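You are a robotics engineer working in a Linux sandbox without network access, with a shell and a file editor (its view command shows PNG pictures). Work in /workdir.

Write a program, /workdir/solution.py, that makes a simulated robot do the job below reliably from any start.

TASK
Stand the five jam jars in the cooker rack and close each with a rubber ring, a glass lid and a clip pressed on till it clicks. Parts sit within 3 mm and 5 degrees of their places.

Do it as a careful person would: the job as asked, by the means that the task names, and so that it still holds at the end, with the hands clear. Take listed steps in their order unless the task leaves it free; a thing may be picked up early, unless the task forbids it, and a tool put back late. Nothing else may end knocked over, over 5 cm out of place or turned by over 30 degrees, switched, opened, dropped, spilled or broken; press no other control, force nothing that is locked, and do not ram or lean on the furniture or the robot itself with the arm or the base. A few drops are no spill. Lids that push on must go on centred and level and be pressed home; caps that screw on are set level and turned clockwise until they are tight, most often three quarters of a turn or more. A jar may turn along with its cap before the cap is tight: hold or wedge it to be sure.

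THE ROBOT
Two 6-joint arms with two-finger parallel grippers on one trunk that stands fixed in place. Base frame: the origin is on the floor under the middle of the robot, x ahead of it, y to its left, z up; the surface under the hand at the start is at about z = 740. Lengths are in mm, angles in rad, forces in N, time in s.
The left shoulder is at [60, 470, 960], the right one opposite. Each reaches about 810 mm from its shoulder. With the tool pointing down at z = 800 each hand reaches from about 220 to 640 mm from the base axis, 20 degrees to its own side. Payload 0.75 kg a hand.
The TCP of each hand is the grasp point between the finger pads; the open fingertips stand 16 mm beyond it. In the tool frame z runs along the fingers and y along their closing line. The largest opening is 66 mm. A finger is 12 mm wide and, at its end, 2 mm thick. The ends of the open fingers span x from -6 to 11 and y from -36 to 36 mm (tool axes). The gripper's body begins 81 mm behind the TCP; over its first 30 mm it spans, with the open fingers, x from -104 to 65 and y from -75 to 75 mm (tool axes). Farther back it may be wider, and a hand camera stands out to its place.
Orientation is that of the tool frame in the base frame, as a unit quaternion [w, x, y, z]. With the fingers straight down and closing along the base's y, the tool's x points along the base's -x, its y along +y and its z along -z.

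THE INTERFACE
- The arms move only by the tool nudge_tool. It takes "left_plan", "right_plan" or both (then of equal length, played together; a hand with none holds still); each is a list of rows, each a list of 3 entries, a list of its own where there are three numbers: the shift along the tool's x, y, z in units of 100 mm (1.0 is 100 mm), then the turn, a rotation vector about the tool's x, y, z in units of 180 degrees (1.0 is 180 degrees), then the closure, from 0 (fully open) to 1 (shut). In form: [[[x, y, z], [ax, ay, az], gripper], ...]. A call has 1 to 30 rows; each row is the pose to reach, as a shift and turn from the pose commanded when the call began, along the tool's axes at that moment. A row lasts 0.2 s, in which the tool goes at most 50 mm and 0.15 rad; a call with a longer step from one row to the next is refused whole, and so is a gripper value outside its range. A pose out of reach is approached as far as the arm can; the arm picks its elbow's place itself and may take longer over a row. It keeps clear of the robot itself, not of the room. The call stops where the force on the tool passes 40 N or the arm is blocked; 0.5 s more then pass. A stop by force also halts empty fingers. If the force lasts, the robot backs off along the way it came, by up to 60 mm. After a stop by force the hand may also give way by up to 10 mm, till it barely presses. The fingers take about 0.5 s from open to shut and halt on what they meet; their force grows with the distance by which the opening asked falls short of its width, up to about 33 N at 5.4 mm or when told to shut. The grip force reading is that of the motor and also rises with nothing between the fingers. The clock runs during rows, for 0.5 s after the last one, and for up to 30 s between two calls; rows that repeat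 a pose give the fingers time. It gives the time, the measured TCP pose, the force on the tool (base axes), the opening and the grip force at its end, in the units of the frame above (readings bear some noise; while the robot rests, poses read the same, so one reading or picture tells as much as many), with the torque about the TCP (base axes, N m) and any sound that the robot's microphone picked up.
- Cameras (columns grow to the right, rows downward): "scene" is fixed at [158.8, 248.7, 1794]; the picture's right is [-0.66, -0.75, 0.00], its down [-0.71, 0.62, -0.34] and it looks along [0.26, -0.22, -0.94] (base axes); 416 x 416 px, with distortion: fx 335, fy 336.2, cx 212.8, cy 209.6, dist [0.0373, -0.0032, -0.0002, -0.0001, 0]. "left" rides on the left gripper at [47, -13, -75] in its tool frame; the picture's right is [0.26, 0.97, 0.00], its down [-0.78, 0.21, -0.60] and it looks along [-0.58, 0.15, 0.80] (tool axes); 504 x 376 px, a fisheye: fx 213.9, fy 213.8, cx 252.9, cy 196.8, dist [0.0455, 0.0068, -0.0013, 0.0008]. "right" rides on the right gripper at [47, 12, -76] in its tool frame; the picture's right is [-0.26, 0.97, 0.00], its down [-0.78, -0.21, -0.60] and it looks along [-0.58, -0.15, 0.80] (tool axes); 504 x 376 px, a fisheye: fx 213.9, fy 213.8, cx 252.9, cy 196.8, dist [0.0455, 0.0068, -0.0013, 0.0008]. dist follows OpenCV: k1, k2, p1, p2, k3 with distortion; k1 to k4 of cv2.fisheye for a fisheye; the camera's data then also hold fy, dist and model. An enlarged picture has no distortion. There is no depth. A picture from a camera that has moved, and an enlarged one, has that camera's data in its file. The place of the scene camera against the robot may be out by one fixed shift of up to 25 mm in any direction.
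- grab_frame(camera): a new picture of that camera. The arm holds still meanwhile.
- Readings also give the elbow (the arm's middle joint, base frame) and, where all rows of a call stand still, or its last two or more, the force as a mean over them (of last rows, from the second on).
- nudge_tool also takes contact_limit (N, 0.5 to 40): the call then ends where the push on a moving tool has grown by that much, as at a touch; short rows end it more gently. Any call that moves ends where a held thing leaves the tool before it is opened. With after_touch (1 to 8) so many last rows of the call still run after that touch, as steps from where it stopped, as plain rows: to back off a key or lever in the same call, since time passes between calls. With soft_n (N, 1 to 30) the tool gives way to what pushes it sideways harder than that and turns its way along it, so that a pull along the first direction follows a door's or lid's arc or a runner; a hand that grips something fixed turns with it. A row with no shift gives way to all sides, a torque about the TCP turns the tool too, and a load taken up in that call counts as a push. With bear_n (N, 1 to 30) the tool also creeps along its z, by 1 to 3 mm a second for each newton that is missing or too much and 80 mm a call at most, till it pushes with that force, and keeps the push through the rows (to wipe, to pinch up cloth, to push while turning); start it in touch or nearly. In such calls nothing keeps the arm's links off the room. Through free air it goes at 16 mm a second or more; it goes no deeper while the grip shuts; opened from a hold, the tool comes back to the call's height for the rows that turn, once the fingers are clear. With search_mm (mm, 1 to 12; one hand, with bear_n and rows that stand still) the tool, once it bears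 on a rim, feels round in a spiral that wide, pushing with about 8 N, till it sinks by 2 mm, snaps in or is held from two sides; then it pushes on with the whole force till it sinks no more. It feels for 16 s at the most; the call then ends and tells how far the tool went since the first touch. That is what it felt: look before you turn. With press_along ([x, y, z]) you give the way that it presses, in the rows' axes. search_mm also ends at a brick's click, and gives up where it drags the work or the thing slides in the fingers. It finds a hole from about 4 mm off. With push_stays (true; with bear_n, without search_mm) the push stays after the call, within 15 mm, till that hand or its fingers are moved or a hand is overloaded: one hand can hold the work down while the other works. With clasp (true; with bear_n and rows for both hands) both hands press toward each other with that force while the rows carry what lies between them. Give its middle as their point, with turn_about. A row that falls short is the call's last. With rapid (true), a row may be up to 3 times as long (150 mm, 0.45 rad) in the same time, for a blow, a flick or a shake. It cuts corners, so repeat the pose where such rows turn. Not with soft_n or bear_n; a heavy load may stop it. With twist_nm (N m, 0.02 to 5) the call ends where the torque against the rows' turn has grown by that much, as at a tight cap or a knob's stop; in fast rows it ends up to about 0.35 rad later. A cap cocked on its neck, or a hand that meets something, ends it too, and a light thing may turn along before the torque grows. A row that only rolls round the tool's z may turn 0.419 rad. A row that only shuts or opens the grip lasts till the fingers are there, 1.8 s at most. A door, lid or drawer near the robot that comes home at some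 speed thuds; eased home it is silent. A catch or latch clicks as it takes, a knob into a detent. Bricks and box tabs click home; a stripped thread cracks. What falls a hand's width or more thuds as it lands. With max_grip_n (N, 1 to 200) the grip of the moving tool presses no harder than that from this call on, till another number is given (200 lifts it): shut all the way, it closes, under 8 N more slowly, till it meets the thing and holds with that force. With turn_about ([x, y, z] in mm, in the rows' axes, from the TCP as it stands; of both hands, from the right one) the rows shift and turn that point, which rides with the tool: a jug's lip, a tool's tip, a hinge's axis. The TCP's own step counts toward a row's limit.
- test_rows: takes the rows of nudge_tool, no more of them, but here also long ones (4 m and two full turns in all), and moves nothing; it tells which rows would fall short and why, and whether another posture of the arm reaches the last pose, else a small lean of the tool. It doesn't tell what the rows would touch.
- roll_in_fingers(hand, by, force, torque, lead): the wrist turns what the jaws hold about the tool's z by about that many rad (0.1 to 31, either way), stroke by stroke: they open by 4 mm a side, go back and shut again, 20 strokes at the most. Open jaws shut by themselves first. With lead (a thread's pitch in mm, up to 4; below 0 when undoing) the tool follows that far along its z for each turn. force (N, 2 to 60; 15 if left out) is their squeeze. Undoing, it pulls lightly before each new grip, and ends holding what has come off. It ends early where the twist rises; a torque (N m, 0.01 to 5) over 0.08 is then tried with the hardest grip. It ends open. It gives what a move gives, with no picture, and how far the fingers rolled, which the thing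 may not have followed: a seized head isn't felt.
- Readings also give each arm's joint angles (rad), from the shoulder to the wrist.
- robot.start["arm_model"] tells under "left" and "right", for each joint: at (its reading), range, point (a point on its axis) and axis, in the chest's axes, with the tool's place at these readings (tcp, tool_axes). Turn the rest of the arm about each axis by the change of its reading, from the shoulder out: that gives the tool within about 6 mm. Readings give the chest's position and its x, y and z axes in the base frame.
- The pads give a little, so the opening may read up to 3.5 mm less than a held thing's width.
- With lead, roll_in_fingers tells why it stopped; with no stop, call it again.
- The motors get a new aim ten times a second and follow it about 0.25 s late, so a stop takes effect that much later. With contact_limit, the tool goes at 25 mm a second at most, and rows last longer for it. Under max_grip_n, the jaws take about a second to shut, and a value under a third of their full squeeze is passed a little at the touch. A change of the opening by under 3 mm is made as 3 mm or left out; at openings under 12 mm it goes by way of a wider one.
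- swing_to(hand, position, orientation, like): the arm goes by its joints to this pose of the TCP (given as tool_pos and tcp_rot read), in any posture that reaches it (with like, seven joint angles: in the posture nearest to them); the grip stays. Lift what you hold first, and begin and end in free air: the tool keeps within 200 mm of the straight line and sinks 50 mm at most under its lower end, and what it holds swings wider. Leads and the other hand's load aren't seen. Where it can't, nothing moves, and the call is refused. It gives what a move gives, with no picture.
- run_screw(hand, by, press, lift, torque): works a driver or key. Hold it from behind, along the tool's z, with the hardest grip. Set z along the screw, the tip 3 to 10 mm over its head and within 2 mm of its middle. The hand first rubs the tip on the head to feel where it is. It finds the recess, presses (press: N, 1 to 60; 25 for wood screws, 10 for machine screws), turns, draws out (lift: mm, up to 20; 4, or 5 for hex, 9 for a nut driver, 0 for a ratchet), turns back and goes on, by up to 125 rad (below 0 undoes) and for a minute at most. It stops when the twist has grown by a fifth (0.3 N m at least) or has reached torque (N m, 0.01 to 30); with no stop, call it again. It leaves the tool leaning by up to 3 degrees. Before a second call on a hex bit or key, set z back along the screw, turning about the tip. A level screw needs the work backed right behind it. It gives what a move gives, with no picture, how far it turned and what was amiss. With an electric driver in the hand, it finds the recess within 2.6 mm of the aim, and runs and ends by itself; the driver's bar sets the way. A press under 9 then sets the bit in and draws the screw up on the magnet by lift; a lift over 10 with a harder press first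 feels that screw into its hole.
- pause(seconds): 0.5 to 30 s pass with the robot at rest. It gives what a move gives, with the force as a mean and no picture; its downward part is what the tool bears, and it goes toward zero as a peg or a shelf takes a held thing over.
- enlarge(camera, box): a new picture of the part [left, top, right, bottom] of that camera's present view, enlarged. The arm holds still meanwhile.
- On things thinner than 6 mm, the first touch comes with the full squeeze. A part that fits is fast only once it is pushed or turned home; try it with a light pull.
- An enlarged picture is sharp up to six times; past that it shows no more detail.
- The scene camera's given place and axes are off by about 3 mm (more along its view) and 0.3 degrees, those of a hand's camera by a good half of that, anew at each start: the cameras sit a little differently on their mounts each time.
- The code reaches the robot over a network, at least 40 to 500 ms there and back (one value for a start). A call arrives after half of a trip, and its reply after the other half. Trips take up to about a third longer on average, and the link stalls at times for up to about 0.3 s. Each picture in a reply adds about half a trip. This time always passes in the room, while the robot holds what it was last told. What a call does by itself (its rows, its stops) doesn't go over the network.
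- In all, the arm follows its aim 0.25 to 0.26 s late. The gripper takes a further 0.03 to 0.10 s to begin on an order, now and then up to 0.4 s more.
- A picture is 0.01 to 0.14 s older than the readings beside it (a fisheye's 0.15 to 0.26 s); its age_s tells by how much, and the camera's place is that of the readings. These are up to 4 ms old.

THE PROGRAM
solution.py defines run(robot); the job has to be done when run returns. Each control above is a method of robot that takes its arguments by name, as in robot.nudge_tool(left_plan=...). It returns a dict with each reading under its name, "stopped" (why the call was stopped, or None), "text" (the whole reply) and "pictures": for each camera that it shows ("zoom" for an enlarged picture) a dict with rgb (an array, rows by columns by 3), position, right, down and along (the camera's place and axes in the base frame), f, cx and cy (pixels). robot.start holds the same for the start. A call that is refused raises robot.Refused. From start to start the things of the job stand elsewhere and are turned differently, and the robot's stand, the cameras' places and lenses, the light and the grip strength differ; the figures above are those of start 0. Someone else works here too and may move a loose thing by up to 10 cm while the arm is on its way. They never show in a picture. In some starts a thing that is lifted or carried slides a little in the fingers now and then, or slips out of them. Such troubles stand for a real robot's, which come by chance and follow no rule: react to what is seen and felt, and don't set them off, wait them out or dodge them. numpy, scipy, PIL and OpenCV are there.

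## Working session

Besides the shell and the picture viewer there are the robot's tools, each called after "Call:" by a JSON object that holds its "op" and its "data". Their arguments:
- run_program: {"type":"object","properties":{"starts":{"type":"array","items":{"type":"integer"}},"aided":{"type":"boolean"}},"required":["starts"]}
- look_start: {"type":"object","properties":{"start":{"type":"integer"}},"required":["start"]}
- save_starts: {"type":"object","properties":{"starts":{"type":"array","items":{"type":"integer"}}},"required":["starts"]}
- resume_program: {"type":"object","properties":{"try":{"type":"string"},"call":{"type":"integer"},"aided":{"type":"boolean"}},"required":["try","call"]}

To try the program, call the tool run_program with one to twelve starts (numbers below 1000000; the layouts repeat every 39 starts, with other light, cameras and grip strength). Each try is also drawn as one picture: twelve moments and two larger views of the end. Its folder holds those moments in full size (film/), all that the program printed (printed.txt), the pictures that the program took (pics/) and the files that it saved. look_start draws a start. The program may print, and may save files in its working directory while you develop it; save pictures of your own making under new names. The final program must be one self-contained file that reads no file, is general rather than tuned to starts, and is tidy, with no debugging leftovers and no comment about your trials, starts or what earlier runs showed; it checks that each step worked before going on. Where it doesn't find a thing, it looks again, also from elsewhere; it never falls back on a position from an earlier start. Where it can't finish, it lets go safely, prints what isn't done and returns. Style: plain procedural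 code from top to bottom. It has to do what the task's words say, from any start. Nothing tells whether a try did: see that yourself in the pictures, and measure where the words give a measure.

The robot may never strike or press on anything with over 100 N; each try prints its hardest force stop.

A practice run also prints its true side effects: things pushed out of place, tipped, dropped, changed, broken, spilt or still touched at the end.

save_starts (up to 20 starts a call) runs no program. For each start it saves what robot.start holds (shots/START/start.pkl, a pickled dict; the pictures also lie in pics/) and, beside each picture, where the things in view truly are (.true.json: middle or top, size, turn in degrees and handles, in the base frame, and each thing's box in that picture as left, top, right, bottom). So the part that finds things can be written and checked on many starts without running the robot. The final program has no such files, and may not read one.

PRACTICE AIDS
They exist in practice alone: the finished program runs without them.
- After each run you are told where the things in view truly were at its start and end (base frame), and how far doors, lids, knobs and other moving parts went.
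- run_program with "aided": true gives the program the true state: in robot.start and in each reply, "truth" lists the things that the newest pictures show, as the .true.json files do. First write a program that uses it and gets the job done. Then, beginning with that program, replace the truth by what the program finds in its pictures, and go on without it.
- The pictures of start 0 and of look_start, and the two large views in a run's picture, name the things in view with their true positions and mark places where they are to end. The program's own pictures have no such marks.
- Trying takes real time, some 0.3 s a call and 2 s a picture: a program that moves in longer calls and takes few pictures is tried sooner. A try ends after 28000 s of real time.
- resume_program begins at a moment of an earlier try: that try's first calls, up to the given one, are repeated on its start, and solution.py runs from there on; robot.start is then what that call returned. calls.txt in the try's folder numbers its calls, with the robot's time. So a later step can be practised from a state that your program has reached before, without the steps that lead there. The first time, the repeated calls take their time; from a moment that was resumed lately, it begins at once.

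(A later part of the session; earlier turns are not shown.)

```bash
cd /workdir && ls && wc -l src/* && cat build.sh && cat exp/full.py && cat src/dev.py
```

```text
__pycache__
body2.pkl
build.sh
cal.pkl
cal1.py
cal2.py
cal3.py
dev_base.py
dev_vis.py
exp
geo1.py
geo2.py
geo3.py
geo4.py
geo5.py
geo6.py
heldviews.pkl
lib0.py
pics
rackviews.pkl
runs
shots
show.py
sol.py
solution.py
src
src_old1
start0
t1.py
t10.py
t11.py
t12.py
t13.py
t14.py
t15.py
t15b.py
t16.py
t17.py
t18.py
t19.py
t2.py
t20.py
t21.py
t22.py
t23.py
t24.py
t25.py
t26.py
t27.py
t3.py
t4.py
t5.py
t6.py
t7.py
t8.py
t9.py
v
  439 src/a_core.py
  147 src/b_rack.py
  181 src/c_parts.py
  177 src/d_world.py
   51 src/dev.py
  152 src/e_plan.py
  265 src/f_job.py
 1412 total
#!/bin/bash
cd /workdir; cat src/[a-z]_*.py | grep -v '#dev$' > sol.py
if [ "$1" = final ]; then cp sol.py solution.py; else cat src/[a-z]_*.py src/dev.py $1 > solution.py; fi; python3 -m py_compile solution.py sol.py
main=job


# ---- development only
import pickle, sys, time, traceback
np.set_printoptions(precision=1, suppress=True, linewidth=220)
LOG=[]; OUT=open('out.txt','w'); NCALL=[0]
def say(*a):
    print(f'[{NCALL[0]}]',*[round(float(x),2) if isinstance(x,(float,np.floating)) else x for x in a],file=OUT); OUT.flush()
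class Spy:
    def __init__(s,r): s.r=r; s.start=r.start; s.Refused=r.Refused; s.truth=r.start.get('truth')
    def __getattr__(s,n):
        f=getattr(s.r,n)
        def g(**kw):
            rep=f(**kw); NCALL[0]+=1
            if 'left_tool_pos' in rep and n!='enlarge': LOG.append(dict(n=n,call=NCALL[0],hands=[h for h in SIDE if h+'_plan' in kw or kw.get('hand')==h],rep={k:v for k,v in rep.items() if k not in ('pictures','truth','text')}))
            if 'truth' in rep: s.truth=rep['truth']
            if rep.get('stopped'): say('STOP',rep['stopped'][:200])
            for l in rep['text'].split('\n'):
                if any(w in l for w in ('sound','click','thud','heard','short','reach','slid')) and l!='heard: snap': say('TEXT',l[:200])
            return rep
        return g
_send=send
def send(robot,hand,poses,closures=None,**o):
    n=len(LOG); r=_send(robot,hand,poses,closures,**o); LOG[-1]['cmd']=[joints_for(hand,p,ARM[hand]['q']) for p in poses]; LOG[-1]['hand']=hand; LOG[-1]['q']=ARM[hand]['q']; LOG[-1]['tag']=TAG[0]; return r
def keep(name='state'):
    A={h:dict(a,views=[]) for h,a in ARM.items()}
    pickle.dump((A,RACK,PARTS,STACKS,MAP,NCALL[0]),open(f'{name}_{NCALL[0]}.pkl','wb')); say('kept',name)
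def restore(robot,path):
    a,r,p,st,m,n=pickle.load(open(path,'rb')); ARM.update(a); RACK.update(r); NCALL[0]=n; PARTS[:]=p; STACKS[:]=st; MAP.update(m)
VIEWS=[]
_look=look
def look(robot,hand,points,margin=8):
    v=_look(robot,hand,points,margin); v['call']=NCALL[0]; v['tag']=TAG[0]; v['mount']=ARM[hand]['mount']; v['gap']=ARM[hand]['gap']; v['rack']=dict(RACK); v['tool']=tool_of(v,hand); VIEWS.append(v); return v
TAG=['']
def truth(robot,name): return [t for t in robot.start['truth'] if t['name']==name]
job=run
def run(robot):
    robot=Spy(robot); t0=time.time()
    try: main(robot)
    except Exception: say(traceback.format_exc()); print('EXC')
    say('real',time.time()-t0,'cpu',time.process_time())
    say('DONE',[s['done'] for s in STACKS]); [v.update(fingers=v['fingers'].astype(np.uint8)) for v in VIEWS]; pickle.dump(VIEWS,open('views.pkl','wb')); pickle.dump(LOG,open('log.pkl','wb'))
def note(view,what,kind,pose,quality,expected):
    view.setdefault('fits',[]).append((kind,pose)); view.setdefault('notes',[]).append((what,kind,pose,quality,expected)); say(' ',what,kind,round(quality,2),pose[0]-expected[0],'deg',np.degrees(turn_vector(pose[1]@expected[1].T)))
def resume(robot,run):
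    import glob
    f=sorted(glob.glob(f'/workdir/runs/{run}/state_*.pkl'),key=lambda f:int(f.split('_')[-1][:-4]))
    for p in f:
        a=pickle.load(open(p,'rb'))[0]
        if all(np.linalg.norm(a[h]['read'][0]-robot.start[h+'_tool_pos'])<4 for h in SIDE): restore(robot,p); return say('resumed',p)
    raise RuntimeError('no state')
```

```bash
cd /workdir && cat src/a_core.py
```

```text
"""Stand five jam jars in the cooker rack and close each with a ring, a lid and a clip."""
import cv2
import numpy as np
from scipy.optimize import least_squares
from scipy.spatial.transform import Rotation

# ---------------------------------------------------------------- geometry (mm, rad)

TABLE = 740.0
UP = np.array([0.0, 0.0, 1.0])
LEVEL = 0 * UP, np.eye(3)
SIDE = {"left": -1.0, "right": 1.0}
UPPER_ARM = np.array([60.0, 0.0, 300.0])
FOREARM = 300.0
HAND = 199.75
JOINT_LOW = np.array([-2.9, -1.7, 0.45, -2.0, -1.7, -2.95])
JOINT_HIGH = np.array([2.9, 1.22, 2.95, 2.0, 2.12, 2.95])


def turn(vector):
    return cv2.Rodrigues(np.asarray(vector, float))[0]


def turn_vector(matrix):
    return Rotation.from_matrix(matrix).as_rotvec()


def rot_y(angle):
    c, s = np.cos(angle), np.sin(angle)
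    return np.array([[c, 0 * c, -s], [0 * c, 1 + 0 * c, 0 * c], [s, 0 * c, c]]).T


def rot_z(angle):
    c, s = np.cos(angle), np.sin(angle)
    return np.array([[c, s, 0 * c], [-s, c, 0 * c], [0 * c, 0 * c, 1 + 0 * c]]).T


def undone(axes):
    return np.swapaxes(axes, -1, -2)


def wrap(angle):
    return (angle + np.pi) % (2 * np.pi) - np.pi


def heading(vector):
    return np.arctan2(vector[..., 1], vector[..., 0])


def flat(angle):
    return np.array([np.cos(angle), np.sin(angle), 0.0])


def at_height(point, z):
    return np.array([point[0], point[1], z], float)


def apart(a, b):
    return np.hypot(a[..., 0] - b[..., 0], a[..., 1] - b[..., 1])


def aim(azimuth, lean):
    """Tool axes with the fingers down, leaning by lean toward azimuth and closing level."""
    return rot_z(azimuth) @ rot_y(np.pi - lean)


def placed(pose, points):
    return pose[0] + np.asarray(points, float) @ pose[1].T


def composed(a, b):
    """Pose b, given in the frame of pose a. A pose is a place and a matrix of axes, or arrays of them."""
    return a[0] + (a[1] @ b[0][..., None])[..., 0], a[1] @ b[1]


def inverted(pose):
    return -pose[1].T @ pose[0], pose[1].T


def raised(pose, height):
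    return pose[0] + height * UP, pose[1]


def moved(pose, change):
    """A pose after a shift and a turn along its own axes."""
    return composed(pose, (change[:3], turn(change[3:])))


def blend(a, b, part):
    return a[0] + (b[0] - a[0]) * part, turn(turn_vector(b[1] @ a[1].T) * part) @ a[1]


def circle(centre, radius, count=24):
    angles = (np.arange(count) + 0.5) * 2 * np.pi / count
    return np.asarray(centre, float) + radius * np.stack([np.cos(angles), np.sin(angles), 0 * angles], 1)


# ---------------------------------------------------------------- arm model

def shoulder(hand):
    return np.array([60.0, -470.0 * SIDE[hand], 960.0])


def chain(hand, q, faults=None):
    """Frames before each joint and at the tool; faults holds a small shift and turn for each."""
    s = SIDE[hand]
    turns = [rot_z(s * q[0]), rot_y(q[1]), rot_y(q[2]), rot_z(s * q[3]), rot_y(q[4]), rot_z(s * q[5]), np.eye(3)]
    links = [0 * UP, UPPER_ARM, FOREARM * UP, 0 * UP, 0 * UP, HAND * UP, 0 * UP]
    place, axes, frames = shoulder(hand), np.eye(3), []
    for k in range(7):
        if faults is not None:
            place, axes = place + axes @ faults[k, :3], axes @ turn(faults[k, 3:])
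        frames.append((place, axes))
        axes = axes @ turns[k]
        place = place + axes @ links[k]
    return frames


def tool_at(hand, q, faults=None):
    return chain(hand, q, faults)[-1]


def joints_for(hand, pose, like=None):
    """Joint angles for a pose as the motors read it, with the wrist turned as in like; out of reach, the arm is straight."""
    s, upper, bend = SIDE[hand], np.linalg.norm(UPPER_ARM), np.arctan2(UPPER_ARM[0], UPPER_ARM[2])
    wrist = pose[0] - HAND * pose[1][..., 2] - shoulder(hand)
    elbow = np.arccos(np.clip(((wrist ** 2).sum(-1) - upper ** 2 - FOREARM ** 2) / (2 * upper * FOREARM), -1, 1))
    lift = np.arctan2(apart(wrist, 0 * UP), wrist[..., 2]) - np.arctan2(FOREARM * np.sin(elbow), upper + FOREARM * np.cos(elbow))
    m = np.moveaxis(undone(rot_z(heading(wrist)) @ rot_y(lift + elbow)) @ pose[1], (-2, -1), (0, 1))
    roll = 0.0 if like is None else s * like[3]
    sign = np.where(m[0, 2] * np.cos(roll) + m[1, 2] * np.sin(roll) > (-0.3 * abs(m[1, 2]) if like is None else 0), 1.0, -1.0)
    return np.array([s * heading(wrist), lift - bend, elbow + bend, s * np.arctan2(sign * m[1, 2], sign * m[0, 2]),
                     sign * np.arccos(np.clip(m[2, 2], -1, 1)), s * np.arctan2(sign * m[2, 1], -sign * m[2, 0])])


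def finger_points(gap):
    """Points along the edges of one finger and then the other, in the tool frame."""
    return np.array([(x, s * y, 16 - back) for s in (-1, 1) for back in (0, 12, 28, 46, 66)
                     for x in (-1.35 - 0.36 * back, 9 + 0.1 * back) for y in (gap / 2, gap / 2 + 2 + min(0.55 * back, 30))])


ARM = {}
HEARD = []
FAULT_SPREAD = np.array([[40, 40, 8, .006, .006, .08],
                         [1.5, 1.5, 1.5, .005, .025, .005],
                         [1.5, 1.5, 1.5, .005, .025, .005],
                         [2, 2, 1.5, .008, .008, .06],
                         [2, 2, 1.5, .005, .06, .005],
                         [1.5, 1.5, 1.5, .005, .005, .06],
                         [2, 2, 2, .004, .004, .004]])


def true_pose(hand):
    arm = ARM[hand]
    return tool_at(hand, arm["q"], arm["faults"])


def joints_to_reach(hand, pose, like=None, rounds=5):
    """What the joints must read for the tool to be truly at this pose."""
    q = joints_for(hand, pose, like)
    for _ in range(rounds):
        plain, real = tool_at(hand, q), tool_at(hand, q, ARM[hand]["faults"])
        q = joints_for(hand, (pose[0] + plain[0] - real[0], pose[1] @ undone(real[1]) @ plain[1]), like)
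    return q


def joint_margin(q):
    """How far the joints are from their limits, and the wrist from being straight."""
    return np.minimum(np.minimum(q.T - JOINT_LOW, JOINT_HIGH - q.T).min(-1), abs(q[4]) - 0.22)


def fit_faults(hand):
    """Fit the arm's faults to all poses at which its camera was truly located."""
    arm = ARM[hand]
    faults = arm["faults"].copy()
    for _ in range(5):
        rows, misses = [np.diag(1 / FAULT_SPREAD.ravel())], [-(faults / FAULT_SPREAD).ravel()]
        for q, seen in arm["located"]:
            frames = chain(hand, q, faults)
            place, axes = frames[-1]
            slope = np.hstack([np.block([[a, np.cross(a.T, place - p).T], [0 * a, a]]) for p, a in frames])
            weight = np.array([2.5, 2.5, 2.5, 500, 500, 500])
            miss = np.r_[seen[0] - place, turn_vector(seen[1] @ axes.T)] * weight
            trust = 1.0 if arm["rough"] else min(1.0, (4.0 / (np.linalg.norm(miss) + 1e-9)) ** 0.5)
            rows.append(trust * slope * weight[:, None])
            misses.append(trust * miss)
        faults += np.linalg.lstsq(np.vstack(rows), np.hstack(misses), rcond=None)[0].reshape(7, 6)
        arm["rough"] = False
    arm["faults"] = faults


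# ---------------------------------------------------------------- motion

def take_readings(reply):
    for hand in SIDE:
        w, x, y, z = reply[hand + "_tcp_rot"]
        read = np.array(reply[hand + "_tool_pos"], float), Rotation.from_quat([x, y, z, w]).as_matrix()
        ARM[hand].update(read=read, q=joints_for(hand, read, np.delete(reply[hand + "_joint angles"], 2)), gap=reply[hand + "_finger_gap"],
                         force=np.array(reply.get(hand + "_mean force", reply[hand + "_force"])))
    HEARD.extend(line for line in reply.get("text", "").splitlines() if line.startswith("heard"))
    return reply


def set_up_arms(robot):
    for hand in SIDE:
        ARM[hand] = dict(faults=np.zeros((7, 6)), located=[], views=[], rough=True, closure=0.0, parked=False, load=np.zeros((0, 3)),
                         lag=np.array([[0, -22, -9, 0, 0, 0], [5.5, 13, 5, 3, 2, 4]]).T * 1e-3,
                         doubt=np.array([np.eye(2) * 0.003 ** 2] * 6))
    take_readings(robot.start)
    for hand, arm in ARM.items():
        view = as_view(robot.start["pictures"][hand])
        place, axes = arm["sent"] = arm["read"]
        arm["lens"] = view
        arm["mount"] = axes.T @ (view["place"] - place), axes.T @ view["axes"]


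def lag_scale(hand, q):
    """The shoulder sags and rubs the more, the farther out the wrist is."""
    return np.array([1, max(apart(chain(hand, q)[4][0], shoulder(hand)), 220) / 520, 1, 1, 1, 1])


def lag_for(hand, q, way):
    """How far each joint's command must lead it; way runs from -1 (back) over 0 (at rest) to 1."""
    sag, rub = ARM[hand]["lag"].T
    return (sag + way * rub) * lag_scale(hand, q)


def learn_lag(hand, aimed, way):
    """Filter each driven joint's sag and friction from how far short of its command it came to rest."""
    arm = ARM[hand]
    seen = (aimed - arm["q"]) / lag_scale(hand, arm["q"])
    for j in np.flatnonzero(abs(way) == 1):
        slope, doubt = np.array([1, way[j]]), arm["doubt"][j]
        gain = doubt @ slope / (slope @ doubt @ slope + 0.0012 ** 2)
        arm["lag"][j] += gain * np.clip(seen[j] - slope @ arm["lag"][j], -0.015, 0.015)
        doubt -= np.outer(gain, slope @ doubt)


def send(robot, hand, poses, closures=None):
    """Play commanded poses, cut into rows that the robot accepts."""
    arm = ARM[hand]
    closures = closures or [arm["closure"]] * len(poses)
    steps, before = [], arm["sent"]
    for pose, closure in zip(poses, closures):
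        count = 1 + int(max(np.linalg.norm(pose[0] - before[0]) / 48, np.linalg.norm(turn_vector(pose[1] @ before[1].T)) / 0.14))
        steps += [(blend(before, pose, (k + 1) / count), closure) for k in range(count)]
        before = pose
    for first in range(0, len(steps), 30):
        place, axes = arm["sent"]
        part = steps[first:first + 30]
        rows = [[(axes.T @ (p - place) / 100).tolist(), (turn_vector(axes.T @ a) / np.pi).tolist(), float(c)] for (p, a), c in part]
        reply = take_readings(robot.nudge_tool(**{hand + "_plan": rows}))
        arm["sent"], arm["closure"] = part[-1]
        if "commanded pose is now the measured" in reply["text"]:
            arm["sent"] = arm["read"]
        if reply["stopped"]:
            break
    return reply


def follow(robot, hand, goals, step=35.0, touching=False):
    """Go through true poses on straight lines, leading each joint by its sag and friction."""
    arm = ARM[hand]
    before, first, poses = arm["read"], arm["q"], []
    q = first
    for goal in goals:
        goal = tool_at(hand, joints_to_reach(hand, goal, q))
        count = 1 + int(max(np.linalg.norm(goal[0] - before[0]) / step, np.linalg.norm(turn_vector(goal[1] @ before[1].T)) / 0.11))
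        for k in range(count):
            q, q_before = joints_for(hand, blend(before, goal, (k + 1) / count), q), q
            way = np.clip((q - q_before) * count / 0.0015, -1, 1)
            aimed = q + lag_for(hand, q, way)
            poses.append(tool_at(hand, aimed))
        before = goal
    waist_at_rest = tool_at(hand, q + lag_for(hand, q, way * [0, 1, 1, 1, 1, 1]))
    reply = send(robot, hand, poses + [poses[-1], waist_at_rest])
    arm["doubt"] += np.diag([1, 0.05]) * (0.0004 + min(0.003, 0.015 * abs(q - first).max())) ** 2
    if not (reply["stopped"] or touching) and abs(arm["q"][4]) > 0.2 and arm["q"][2] > 0.42:
        learn_lag(hand, aimed, way)
    return not reply["stopped"]


def by_wrist(hand, goal, point):
    """The goal, tilted a little about a point of the tool so that the wrist need only rise or sink."""
    target, lever = goal[0] + goal[1] @ point, goal[1] @ (point + HAND * UP)
    place, axes = true_pose(hand)
    wanted = target - place + HAND * axes[:, 2]
    wanted[2] = -np.sqrt(max(lever @ lever - wanted[:2] @ wanted[:2], 1))
    tilt = np.cross(lever, wanted) / (lever @ lever)
    axes = turn(tilt * min(1, 0.02 / (np.linalg.norm(tilt) + 1e-9))) @ goal[1]
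    return target - axes @ point, axes


def lower(robot, hand, goal, entry, point):
    """Come straight down to a pose, with a point of the tool in line from entry mm above it; False if held up on the way."""
    def miss():
        return placed(true_pose(hand), point) - placed(goal, point)

    free = follow(robot, hand, [raised(goal, entry + 20)], 8)
    for height in entry + np.array([10, 1, 0, -1, -2]):
        if not free or (height <= entry and (apart(miss(), 0 * UP) < 0.9 or miss()[2] < entry - 1.5)):
            break
        free = follow(robot, hand, [by_wrist(hand, raised(goal, min(height, miss()[2] - 0.7)), point)], 4)
    for height in np.linspace(entry, 0, 2 + int(entry // 13))[1:]:
        free = free and follow(robot, hand, [by_wrist(hand, raised(goal, height), point)], 4, touching=True) and miss()[2] < height + 5
    return free


def set_gap(robot, hand, gap):
    """Ask the fingers for this opening and wait for them."""
    closure = float(np.clip(1 - gap / 66.0, 0, 1))
    return send(robot, hand, [ARM[hand]["sent"]] * 3, [closure] * 3)


def swing(robot, hand, q):
    """Move the arm by its joints, through free air."""
    arm = ARM[hand]
    q = q + lag_for(hand, q, np.sign(q - arm["q"]))
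    place, axes = tool_at(hand, q)
    x, y, z, w = Rotation.from_matrix(axes).as_quat().tolist()
    try:
        reply = take_readings(robot.swing_to(hand=hand, position=place.tolist(), orientation=[w, x, y, z], like=np.insert(q, 2, 0).tolist()))
    except robot.Refused:
        say("SWING REFUSED", q)  #dev
        reply = send(robot, hand, [tool_at(hand, between) for between in np.linspace(arm["q"], q, 12)])
    arm["sent"] = arm["read"] if reply["stopped"] else (place, axes)
    arm["doubt"] += np.diag([1, 0.05]) * 0.003 ** 2
    arm["parked"] = False
    return not reply["stopped"] and not send(robot, hand, [arm["sent"]])["stopped"]


# ---------------------------------------------------------------- cameras

def as_view(picture):
    return dict(picture, place=np.array(picture["position"], float),
                axes=turn(turn_vector(np.array([picture["right"], picture["down"], picture["along"]], float).T)))


def project(view, points):
    d = (np.asarray(points, float) - view["place"]) @ view["axes"]
    k = view.get("dist")
    if view.get("model") == "fisheye":
        radius = np.hypot(d[..., 0], d[..., 1]) + 1e-9
        angle = np.arctan2(radius, d[..., 2])
        gain = angle * np.polyval([k[3], k[2], k[1], k[0], 1], angle ** 2) / radius
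    else:
        gain = 1 / np.maximum(d[..., 2], 1e-3)
        if k is not None:
            gain = gain * np.polyval([k[1], k[0], 1], np.minimum((d[..., 0] ** 2 + d[..., 1] ** 2) * gain ** 2, 2))
    return np.stack([view["cx"] + view["f"] * gain * d[..., 0], view["cy"] + view.get("fy", view["f"]) * gain * d[..., 1]], -1)


def seen_from(view, hand, pose):
    """The same picture with its camera put where it is when the tool has this pose."""
    place, axes = ARM[hand]["mount"]
    return dict(view, place=pose[0] + pose[1] @ place, axes=pose[1] @ axes)


def tool_of(view, hand):
    place, axes = ARM[hand]["mount"]
    tool_axes = view["axes"] @ axes.T
    return view["place"] - tool_axes @ place, tool_axes


def look(robot, hand, points, margin=8):
    """An enlarged picture of these points from the hand's camera, at its true place."""
    pixels = project(seen_from(ARM[hand]["lens"], hand, true_pose(hand)), points)
    low = np.clip(pixels.min(0) - margin, [45, 0], [420, 330])
    high = np.clip(pixels.max(0) + margin, low + 30, [460, 375])
    view = as_view(robot.enlarge(camera=hand, box=[int(v) for v in (*low, *high)])["pictures"]["zoom"])
    arm = ARM[hand]
    q = joints_for(hand, (arm["read"][0], view["axes"] @ arm["mount"][1].T), arm["q"])
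    hidden = np.zeros(view["rgb"].shape[:2], np.float32)
    for finger in finger_points(arm["gap"]).reshape(2, -1, 3):
        cv2.fillConvexPoly(hidden, cv2.convexHull(project(seen_from(view, hand, LEVEL), finger).clip(-9999, 9999).astype(np.int32)), 1)
    return dict(seen_from(view, hand, tool_at(hand, q, arm["faults"])), hand=hand, q=q, fingers=hidden)


def sample(image, pixels):
    grid = pixels.reshape(-1, pixels.shape[-2], 2).astype(np.float32)
    values = cv2.remap(image, grid[..., 0], grid[..., 1], cv2.INTER_LINEAR, borderMode=cv2.BORDER_CONSTANT, borderValue=[np.nan] * 4)
    return values.reshape(pixels.shape[:-1] + image.shape[2:])


def plan_grid(centre, half, grain):
    steps = np.arange(-half, half + grain / 2, grain)
    x, y = np.meshgrid(steps, steps, indexing="ij")
    return np.stack([x, y, 0 * x], -1) + centre


def brightness(view, blur=0.7):
    return cv2.GaussianBlur(view["rgb"].astype(np.float32).mean(2), (0, 0), blur)


def log_colours(view, blur=0.8):
    return np.log(cv2.GaussianBlur(view["rgb"].astype(np.float32), (0, 0), blur) + 20)


def is_table(colours):
    return colours[..., 0] - colours[..., 1] < -0.17


def shifted(view, change):
    return dict(view, place=view["place"] + change[:3], axes=turn(change[3:]) @ view["axes"])


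def outline_pixels(view, points, along, outward):
    """Pixels of outline points, and the unit normals there that point outward."""
    pixels = project(view, points)
    step = project(view, points + 0.1 * along) - pixels
    normals = np.stack([step[:, 1], -step[:, 0]], 1)
    normals /= np.linalg.norm(normals, axis=1)[:, None] + 1e-12
    side = ((project(view, points + 0.1 * outward) - pixels) * normals).sum(1)
    return pixels, normals * np.where(side > 0, 1, -1)[:, None]


def find_edges(image, pixels, normals, reach, least, ridge=False):
    """Along each normal, where the image falls most steeply, or where it has a thin bright line."""
    offsets = np.arange(-reach - 2, reach + 2.01, 0.5)
    values = sample(image, pixels[:, None] + normals[:, None] * offsets[None, :, None])
    if ridge:
        strength = values[:, 4:-4] - np.maximum(values[:, :-8], values[:, 8:])
    else:
        strength = values[:, 2:-6] - values[:, 6:-2]
    strength, offsets = np.nan_to_num(strength), offsets[4:-4]
    best = np.argmax(strength * (1 - 0.4 * (offsets / reach) ** 2), 1)
    inner = np.clip(best, 1, len(offsets) - 2)
    a, b, c = (strength[np.arange(len(pixels)), inner + k] for k in (-1, 0, 1))
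    offset = offsets[inner] + 0.5 * np.clip(0.5 * (a - c) / np.minimum(a - 2 * b + c, -1e-6), -1, 1)
    return pixels + normals * offset[:, None], (best == inner) & (b > least)


def round_outline(centre, radius, count, sign=1):
    outward = circle(0 * UP, 1, count)
    return centre + radius * outward, np.cross(UP, outward), sign * outward


def joined(outlines):
    return [np.vstack(part) for part in zip(*outlines)]
```

```bash
cd /workdir && cat src/b_rack.py
```

```text
# ---------------------------------------------------------------- the rack as a landmark

PLATE = TABLE + 8.0
PLATE_RADIUS = 112.85
SOCKET_TOP = PLATE + 16.0
SOCKETS = np.array([76 * flat(np.pi / 2 + k * 2 * np.pi / 5) for k in range(5)])
HOLES = np.vstack([SOCKETS * 16 / 76, SOCKETS * 34 / 76, -SOCKETS * 34 / 76])
HANDLES = np.array([119 * flat(np.radians(angle)) for angle in (-6.5, -173.5)])
RACK = {}


def on_rack(points):
    return RACK["centre"] + np.asarray(points, float) @ rot_z(RACK["yaw"]).T


def match_holes(view, near, within, yaws):
    """Match the rack's holes near a point; gives their model points, where they seem to be, and the rack's yaw."""
    grid = plan_grid(near, within, 0.7)
    plan = cv2.GaussianBlur(np.nan_to_num(sample(view["rgb"].astype(np.float32).min(2), project(view, grid))), (0, 0), 1.5)
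    around = np.min([np.roll(plan, np.round(8 * flat(a)[:2]).astype(int), (0, 1)) for a in np.arange(8) * np.pi / 4], 0)
    depth = np.clip(around - plan, 0, None)
    peaks = np.argwhere((depth == cv2.dilate(depth, np.ones((11, 11)))) & (depth > 12))
    peaks = peaks[np.argsort(-depth[tuple(peaks.T)])[:25]]
    if len(peaks) < 7:
        return None
    spots = grid[tuple(peaks.T)]
    best = 0.0, None, None
    for yaw in yaws:
        for size in (0.9, 0.95, 1, 1.05, 1.1):
            pattern = size * HOLES @ rot_z(yaw).T
            tries = pattern[None, None] + (spots[:, None] - pattern[None, :5])[:, :, None]
            gaps = np.linalg.norm(tries.reshape(-1, 15, 1, 3) - spots, axis=3)
            scores = np.exp(-gaps.min(2) ** 2 / 18).sum(1)
            if scores.max() > best[0]:
                best = scores.max(), gaps[scores.argmax()], yaw
    found = best[1].min(1) < 6
    if found.sum() < 9:
        return None
    return HOLES[found], spots[best[1].argmin(1)[found]], best[2]


def locate_on_rack(view, spread, reaches):
    """Shift the view's camera till the plate's edge and holes fit; also gives how many points of each fit."""
    image = brightness(view)
    points, along, outward = joined([round_outline(RACK["centre"], PLATE_RADIUS, 120)]
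                                    + [round_outline(hole, 2.8, 8, -1) for hole in on_rack(HOLES)])
    change, scale = np.zeros(6), np.r_[[spread] * 3, [spread / 200] * 3]
    for reach in reaches:
        pixels, normals = outline_pixels(shifted(view, change), points, along, outward)
        edges, good = find_edges(image, pixels, normals, reach, 12)
        edges[120:], good[120:] = find_edges(image, pixels[120:], normals[120:], min(reach, 4), 12)

        def misses(change):
            return ((project(shifted(view, change), points) - edges) * normals).sum(1)

        change = least_squares(lambda c: np.r_[misses(c)[good], 0.3 * c / scale], change, loss="cauchy",
                               f_scale=max(0.3, reach / 8), x_scale=scale).x
    fits = good & (abs(misses(change)) < 0.7)
    return shifted(view, change), fits[:120].sum(), fits[120:].sum()


def locate_afresh(view):
    """The true place of a camera that sees the empty rack and may be centimetres off."""
    match = match_holes(view, RACK["centre"], 110, RACK["yaw"] + np.radians([-12, -8, -4, 0, 4, 8, 12]))
    if match is None:
        return None
    change = least_squares(lambda c: np.r_[(project(shifted(view, c), on_rack(match[0])) - project(view, match[1])).ravel(), c[:3] / 8, c[3:] / 0.06],
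                           np.zeros(6), loss="soft_l1", x_scale=[1, 1, 1, .01, .01, .01]).x
    view, on_edge, on_holes = locate_on_rack(shifted(view, change), 30, (14, 7, 3, 2))
    return view if on_edge > 55 and on_holes > 70 else None


def pose_looking_at(hand, point, azimuth, lean, distance, high=0.42, roll=0.0):
    """A tool pose whose camera has the point this far away, high above the picture's middle."""
    axes = aim(azimuth, lean) @ rot_z(roll)
    place, camera_axes = ARM[hand]["mount"]
    ray = axes @ camera_axes @ [0, -np.sin(high), np.cos(high)]
    return point - distance * ray - axes @ place, axes


def vantage(hand, point, distance, swivel=0.0, lean=0.15, high=0.42, roll=0.0):
    """The most upright pose in easy reach from which the hand's camera sees the point, or None."""
    azimuth = heading(point - shoulder(hand)) + swivel
    for lean in np.r_[np.arange(lean, 1.0, 0.09), np.arange(lean, -0.3, -0.09)]:
        pose = pose_looking_at(hand, point, azimuth, lean, distance, high, roll)
        if joint_margin(joints_to_reach(hand, pose)) > 0.05:
            return pose
    return None


def find_rack(robot):
    """Look over the table's middle till the rack's pattern of holes shows."""
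    for hand, x, y in (("left", 480, 0), ("right", 480, 0), ("left", 480, 180), ("right", 480, -180), ("left", 360, 0), ("right", 600, 0)):
        spot = np.array([x, y, PLATE])
        swing(robot, hand, joints_to_reach(hand, vantage(hand, spot, 340, lean=0.3)))
        match = match_holes(look(robot, hand, circle(spot, 190)), spot, 200, np.radians(np.arange(-126, -54, 4)))
        if match is not None:
            RACK.update(centre=(match[1] - match[0] @ rot_z(match[2]).T).mean(0), yaw=match[2])
            return hand
        park(robot, hand)
    return None


def measure_fingers(robot, hand):
    """See where the open fingertips truly are against the camera, and put the TCP there."""
    arm = ARM[hand]
    outlines = [line_outline(np.array([[9, s * 32.85, 16], [-1.35, s * 32.85, 16], [-10.9, s * 35.6, -10]]), 0.8) for s in (-1, 1)]
    view = look(robot, hand, placed(true_pose(hand), joined(outlines)[0]), 20)
    view = dict(seen_from(view, hand, LEVEL), fingers=0 * view["fingers"])
    (shift, _), found = fit_outline(view, joined(outlines), (-arm["faults"][6, :3], np.eye(3)), [3, 3, 4, 0, 0, 0])
    if found > 0.6:
        arm["mount"] = arm["mount"][0] - shift, arm["mount"][1]
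        arm["located"] = [(q, (placed(seen, shift), seen[1])) for q, seen in arm["located"]]
        arm["faults"][6, :3] += shift
    return found > 0.6


def calibrate(robot, hand):
    """Look at the rack from many postures, and learn how the arm differs from its readings."""
    arm = ARM[hand]
    for swivel, lean, distance, roll in ((0, 10, 300, 0), (0, 35, 270, 0), (35, 30, 300, 0), (60, 25, 290, 0), (20, 15, 260, 60),
                                         (0, 40, 350, 0), (-35, 30, 300, 0), (-60, 25, 290, 0), (-20, 15, 260, -60), (0, 25, 240, 0)):
        pose = vantage(hand, RACK["centre"], distance, np.radians(swivel), np.radians(lean), roll=np.radians(roll))
        if pose is None or pose[0][2] < TABLE + 125:
            continue
        swing(robot, hand, joints_to_reach(hand, pose))
        view = locate_afresh(look(robot, hand, circle(RACK["centre"], 115), 25 if arm["rough"] else 8))
        if view is not None:
            arm["located"].append((view["q"], tool_of(view, hand)))
            arm["views"].append(view)
            fit_faults(hand)
    return len(arm["located"]) >= 4


def find_handles(views):
    """Turn the rack's frame by fifths till its handles' posts stand out from what is on both sides of them."""
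    fifths = np.arange(5) * 2 * np.pi / 5
    posts = np.array([(114 + 0.3 * z) * flat(heading(handle) + side) + z * UP for handle in HANDLES for side in (-0.1, 0.1) for z in range(8, 28, 3)])
    posts, score = on_rack(posts @ undone(rot_z(fifths))), 0
    for view in views:
        side = 4.5 * np.cross(posts - view["place"], UP) / apart(posts, view["place"])[..., None]
        left, post, right = (sample(log_colours(view), project(view, posts + k * side)) for k in (-1, 0, 1))
        standing_out = np.linalg.norm(post - left, axis=2) + np.linalg.norm(post - right, axis=2) - 2 * np.linalg.norm(left - right, axis=2)
        score += np.clip(np.nan_to_num(standing_out), 0, 0.4).mean(1)
    RACK["yaw"] += fifths[score.argmax()]
```

```bash
cd /workdir && cat src/c_parts.py
```

```text
# ---------------------------------------------------------------- the parts and how they look

HEIGHT = {"jar": 66.0, "ring": 2.0, "lid": 11.0, "clip": 14.0}
FLANGE = 60.0
CIRCLES = {"socket": [(27.0, 16), (28.2, 16)],
           "jar": [(22.2, 49), (28, 60), (17.4, 66), (19, 66), (20.4, 60), (28, 54.5)],
           "ring": [(28, 2), (21.2, 2)],
           "lid": [(27.9, 10), (21.4, 5), (26.8, 11), (27.9, 0)]}
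TAB_LINE = np.array([[27.1, 7, 2], [34.5, 5.5, 2], [36, 4, 2], [36, -4, 2], [34.5, -5.5, 2], [27.1, -7, 2]])
# A clip lying on its edge: x runs from the shoulders toward the arch, y from leg to leg.
CLIP_HALF = np.array([[-26.3, 31.6], [-21.75, 27.8], [-18.3, 29.4], [0, 29.4], [0, 21.8], [12.5, 9.0]])
CLIP_LINE = np.vstack([CLIP_HALF, CLIP_HALF[::-1] * [1, -1]])


def line_outline(corners, spacing):
    points, along = [], []
    for a, b in zip(corners[:-1], corners[1:]):
        length = np.linalg.norm(b - a)
        count = max(1, int(length / spacing))
        points += [a + (b - a) * (k + 1) / (count + 1) for k in range(count)]
        along += [(b - a) / length] * count
    return np.array(points), np.array(along)


def outline_of(kind, count=72):
    """Points on a part's edges, in its own frame, and the edges' directions there."""
    if kind == "clip":
        return line_outline(np.c_[CLIP_LINE, [HEIGHT["clip"]] * len(CLIP_LINE)], 1.2)
    return joined([round_outline(height * UP, radius, count)[:2] for radius, height in CIRCLES[kind]])


def solid_outline(kind, eye):
    """As outline_of, but with a ring's tab, and with all the edges of a clip's strip that face an eye at this place."""
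    points, along = outline_of(kind, 240 if kind == "ring" else 72)
    if kind == "ring":
        return joined([(points[points[:, 0] < 27], along[points[:, 0] < 27]), line_outline(TAB_LINE, 0.6)])
    if kind != "clip":
        return points, along
    across, middle = np.cross(along, UP), points - 7 * UP
    edges = [line_outline(np.array([[x, y, 0], [x, y, 14]]), 2.0) for x, y in CLIP_LINE]
    for side, level in ((-1, -1), (-1, 1), (1, -1), (1, 1)):
        shown = (side * ((eye - middle) * across).sum(1) > 0) | (level * (eye[2] - 7) > 0)
        edges.append(((middle + 0.4 * side * across + 7 * level * UP)[shown], along[shown]))
    return joined(edges)


def fit_outline(view, outline, pose, spread, thin=False):
    """The pose, within about spread of the given one, at which the outline lies best on the picture's edges.

    With thin, the outline is a thin bright line. Also gives the share of the outline that was found.
    """
    image, spread = log_colours(view), np.asarray(spread, float)
    image[view["fingers"] > 0] = np.nan
    in_sight = sample(view["fingers"], project(view, placed(pose, outline[0]))[None])[0] != 1
    points, along = (part[in_sight] for part in outline)
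    if len(points) < 15:
        return pose, 0.0
    trials = np.random.default_rng(1).uniform(-1, 1, (2500, 6))
    trials[0] = 0
    total, rows = np.zeros(6), np.arange(len(points))[:, None]
    for scale in (1, 0.6, 0.35, 0.2, 0.1, 0.05, 0.025):
        pixels, normals = outline_pixels(view, placed(pose, points), along @ pose[1].T, 0 * along)
        slope = np.stack([((project(view, placed(moved(pose, 0.01 * move), points)) - pixels) * normals).sum(1) * 100
                          for move in np.diag(spread * scale)], 1)
        shifts = slope @ trials.T
        reach = int(min(abs(shifts).max(), 150)) + 8
        values = sample(image, pixels[:, None] + normals[:, None] * np.arange(-reach, reach + 0.1, 0.5)[None, :, None])
        if thin:
            side = int(round(1.6 * view["f"] / np.linalg.norm(pose[0] - view["place"]) + 2))
            grey = values.mean(2)
            strength = np.clip(grey - np.maximum(np.roll(grey, side, 1), np.roll(grey, -side, 1)), 0, None)
        else:
            strength = np.linalg.norm(np.roll(values, 2, 1) - np.roll(values, -2, 1), axis=2) / 1.7
        strength = np.nan_to_num(strength / (strength + 0.08)).astype(np.float32)
        smooth = cv2.GaussianBlur(strength, (0, 0), sigmaX=max(0.7, shifts.std() / 4), sigmaY=1e-3)
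        scores = smooth[rows, np.clip(np.round(2 * (shifts + reach)).astype(int), 0, 4 * reach)].mean(0)
        scores -= 0.004 * ((total + trials * scale) ** 2 * (spread > 0)).sum(1)
        best = trials[np.argsort(-scores)[:5]].mean(0) * scale
        pose, total = moved(pose, best * spread), total + best
    return pose, float((strength[:, 2 * reach - 1:2 * reach + 2].max(1) > 0.4).mean())


def fit_part(view, kind, pose, spread):
    return fit_outline(view, solid_outline(kind, (view["place"] - pose[0]) @ pose[1]), pose, spread)


def edge_directions(plan):
    """For each cell, how clearly an edge runs there and which way, as a vector at twice its normal's angle."""
    gx, gy = (np.nan_to_num(cv2.Sobel(plan, cv2.CV_32F, k, 1 - k) / 8).reshape(plan.shape[:2] + (-1,)) for k in (0, 1))
    xx, yy, xy = (cv2.GaussianBlur(g.mean(2), (0, 0), 0.8) for g in (gx * gx, gy * gy, gx * gy))
    return np.stack([xx - yy, 2 * xy]) / (xx + yy + 0.035 ** 2)


def outline_match(directions, points, along, grain):
    """How well the edges agree with the outline, for each place of its origin."""
    middle = int(44 / grain)
    kernels = np.zeros((2, 2 * middle + 1, 2 * middle + 1), np.float32)
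    cells = tuple(np.round(points[:, :2].T / grain).astype(int) + middle)
    np.add.at(kernels[0], cells, along[:, 1] ** 2 - along[:, 0] ** 2)
    np.add.at(kernels[1], cells, -2 * along[:, 0] * along[:, 1])
    return sum(cv2.filter2D(d, -1, k, borderType=cv2.BORDER_CONSTANT) for d, k in zip(directions, kernels)) / len(points)


def tints(view, points):
    """Redness, greenness against blue, and brightness at these points, as logarithms."""
    r, g, b = np.nan_to_num(sample(log_colours(view), project(view, points)[None])[0]).T
    return r - g, g - b, (r + g + b) / 3


def has_colour(view, kind, pose):
    """Whether jam is red, rubber orange and a lid pale green where this part would be."""
    if kind == "jar":
        red, green, _ = tints(view, placed(pose, np.vstack([circle(49 * UP, r) for r in (10, 15, 20)])))
        return np.mean((red > 0.3) & (green < 0.15)) > 0.3
    if kind == "ring":
        red, green, _ = tints(view, placed(pose, circle(2 * UP, 24.6)))
        return np.mean((red > 0.35) & (green > 0.18)) > 0.6
    if kind == "lid":
        red, green, light = tints(view, placed(pose, np.vstack([circle(10 * UP, r) for r in (8, 16, 23)])))
        around = tints(view, placed(pose, circle(5 * UP, 37)))[2]
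        if pose[0][2] > PLATE + 30:
            return np.mean(red < 0.1) > 0.5
        return np.mean((red < 0) & (green > 0.01)) > 0.5 and np.median(light) > np.percentile(around, 30) + 0.3
    return True


def tab_turned(view, pose):
    """A ring's pose, turned so that its x axis points along the tab, or None if no tab shows."""
    outward = circle(0 * UP, 1, 180)
    ring, *beyond = sample(log_colours(view), project(view, placed(pose, [2 * UP + r * outward for r in (25, 30.5, 32, 33.5)])))
    unlike = np.mean(beyond, 0) - ring
    alike = np.nan_to_num(np.clip(1 - np.linalg.norm(unlike - 0.5 * unlike.mean(1, keepdims=True), axis=1) / 0.25, 0, 1))
    left, tab, right = (np.mean([np.roll(alike, k + side) for k in range(-3, 4)], 0) for side in (-11, 0, 11))
    fit = tab - np.maximum(left, right)
    pose, quality = fit_outline(view, line_outline(TAB_LINE, 0.6), (pose[0], pose[1] @ rot_z(heading(outward[fit.argmax()]))), [0, 0, 0, 0, 0, 0.08])
    return pose if quality > 0.5 and fit.max() > 0.2 else None


def spot(view, kind, near, within, most=4):
    """Parts of a kind that rest at about near's height within this distance: (quality, pose), the best first."""
    grain, found = 1.3, []
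    grid = plan_grid(near, within + 36, grain)
    pixel_size = np.linalg.norm(near - view["place"]) / view["f"]
    points, along = outline_of(kind)
    if kind == "clip":
        grey = log_colours(view, 0.6).mean(2)
        ridges = cv2.morphologyEx(grey, cv2.MORPH_TOPHAT, np.ones((int(1.2 / pixel_size) * 2 + 3,) * 2))
        plan = sample(cv2.GaussianBlur(ridges, (0, 0), 0.7 / pixel_size), project(view, grid + HEIGHT[kind] * UP))
        directions, yaws = edge_directions(plan), np.radians(np.arange(0, 360, 6))
        scores = np.array([outline_match(directions, points @ rot_z(yaw).T, along @ rot_z(yaw).T, grain) for yaw in yaws])
    else:
        image, yaws = log_colours(view, max(0.8, 0.5 / pixel_size)), [0.0]
        scores = np.mean([outline_match(edge_directions(sample(image, project(view, grid + points[k, 2] * UP))),
                                        points[k:k + 72], along[k:k + 72], grain) for k in (0, 72)], 0)[None]
    best = scores.max(0) * (np.linalg.norm(grid - near, axis=2) < within)
    peaks = np.argwhere((best == cv2.dilate(best, np.ones((13, 13)))) & (best > 0.22))
    for cell in map(tuple, peaks[np.argsort(-best[tuple(peaks.T)])][:3 * most]):
        pose = grid[cell], rot_z(yaws[scores[(slice(None),) + cell].argmax()])
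        if len(found) < most and has_colour(view, kind, pose) and all(apart(pose[0], other[0]) > 30 for _, other in found):
            pose, quality = fit_outline(view, (points, along), pose, [2.5, 2.5, 0, 0, 0, 0.09 * (kind == "clip")], kind == "clip")
            if quality > 0.5:
                found.append((quality, pose))
    return sorted(found, key=lambda entry: -entry[0])


def locate(view, kind, near):
    """The pose of a part that lies about here, or None; it counts as level unless a tilt fits clearly better."""
    pose = next((pose for _, pose in spot(view, kind, near[0], 22, 1)), (near[0], rot_z(heading(near[1][:, 0]))))
    pose, quality = fit_outline(view, outline_of(kind), pose, [2, 2, 2, 0, 0, 0.03 * (kind == "clip")], kind == "clip")
    if kind in ("ring", "lid"):
        tilted, better = fit_outline(view, outline_of(kind), pose, [4, 4, 4, 0.2, 0.2, 0])
        if better > quality + 0.1:
            pose, quality = tilted, better
    note(view, "sight", kind, pose, quality, (near[0], near[1] if kind == "clip" else np.eye(3)))  #dev
    if quality < 0.55 or not has_colour(view, kind, pose):
        return None
    if kind == "ring":
        return tab_turned(view, pose)
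    return pose if kind == "clip" else (pose[0], pose[1] @ rot_z(heading(near[1][:, 0])))
```

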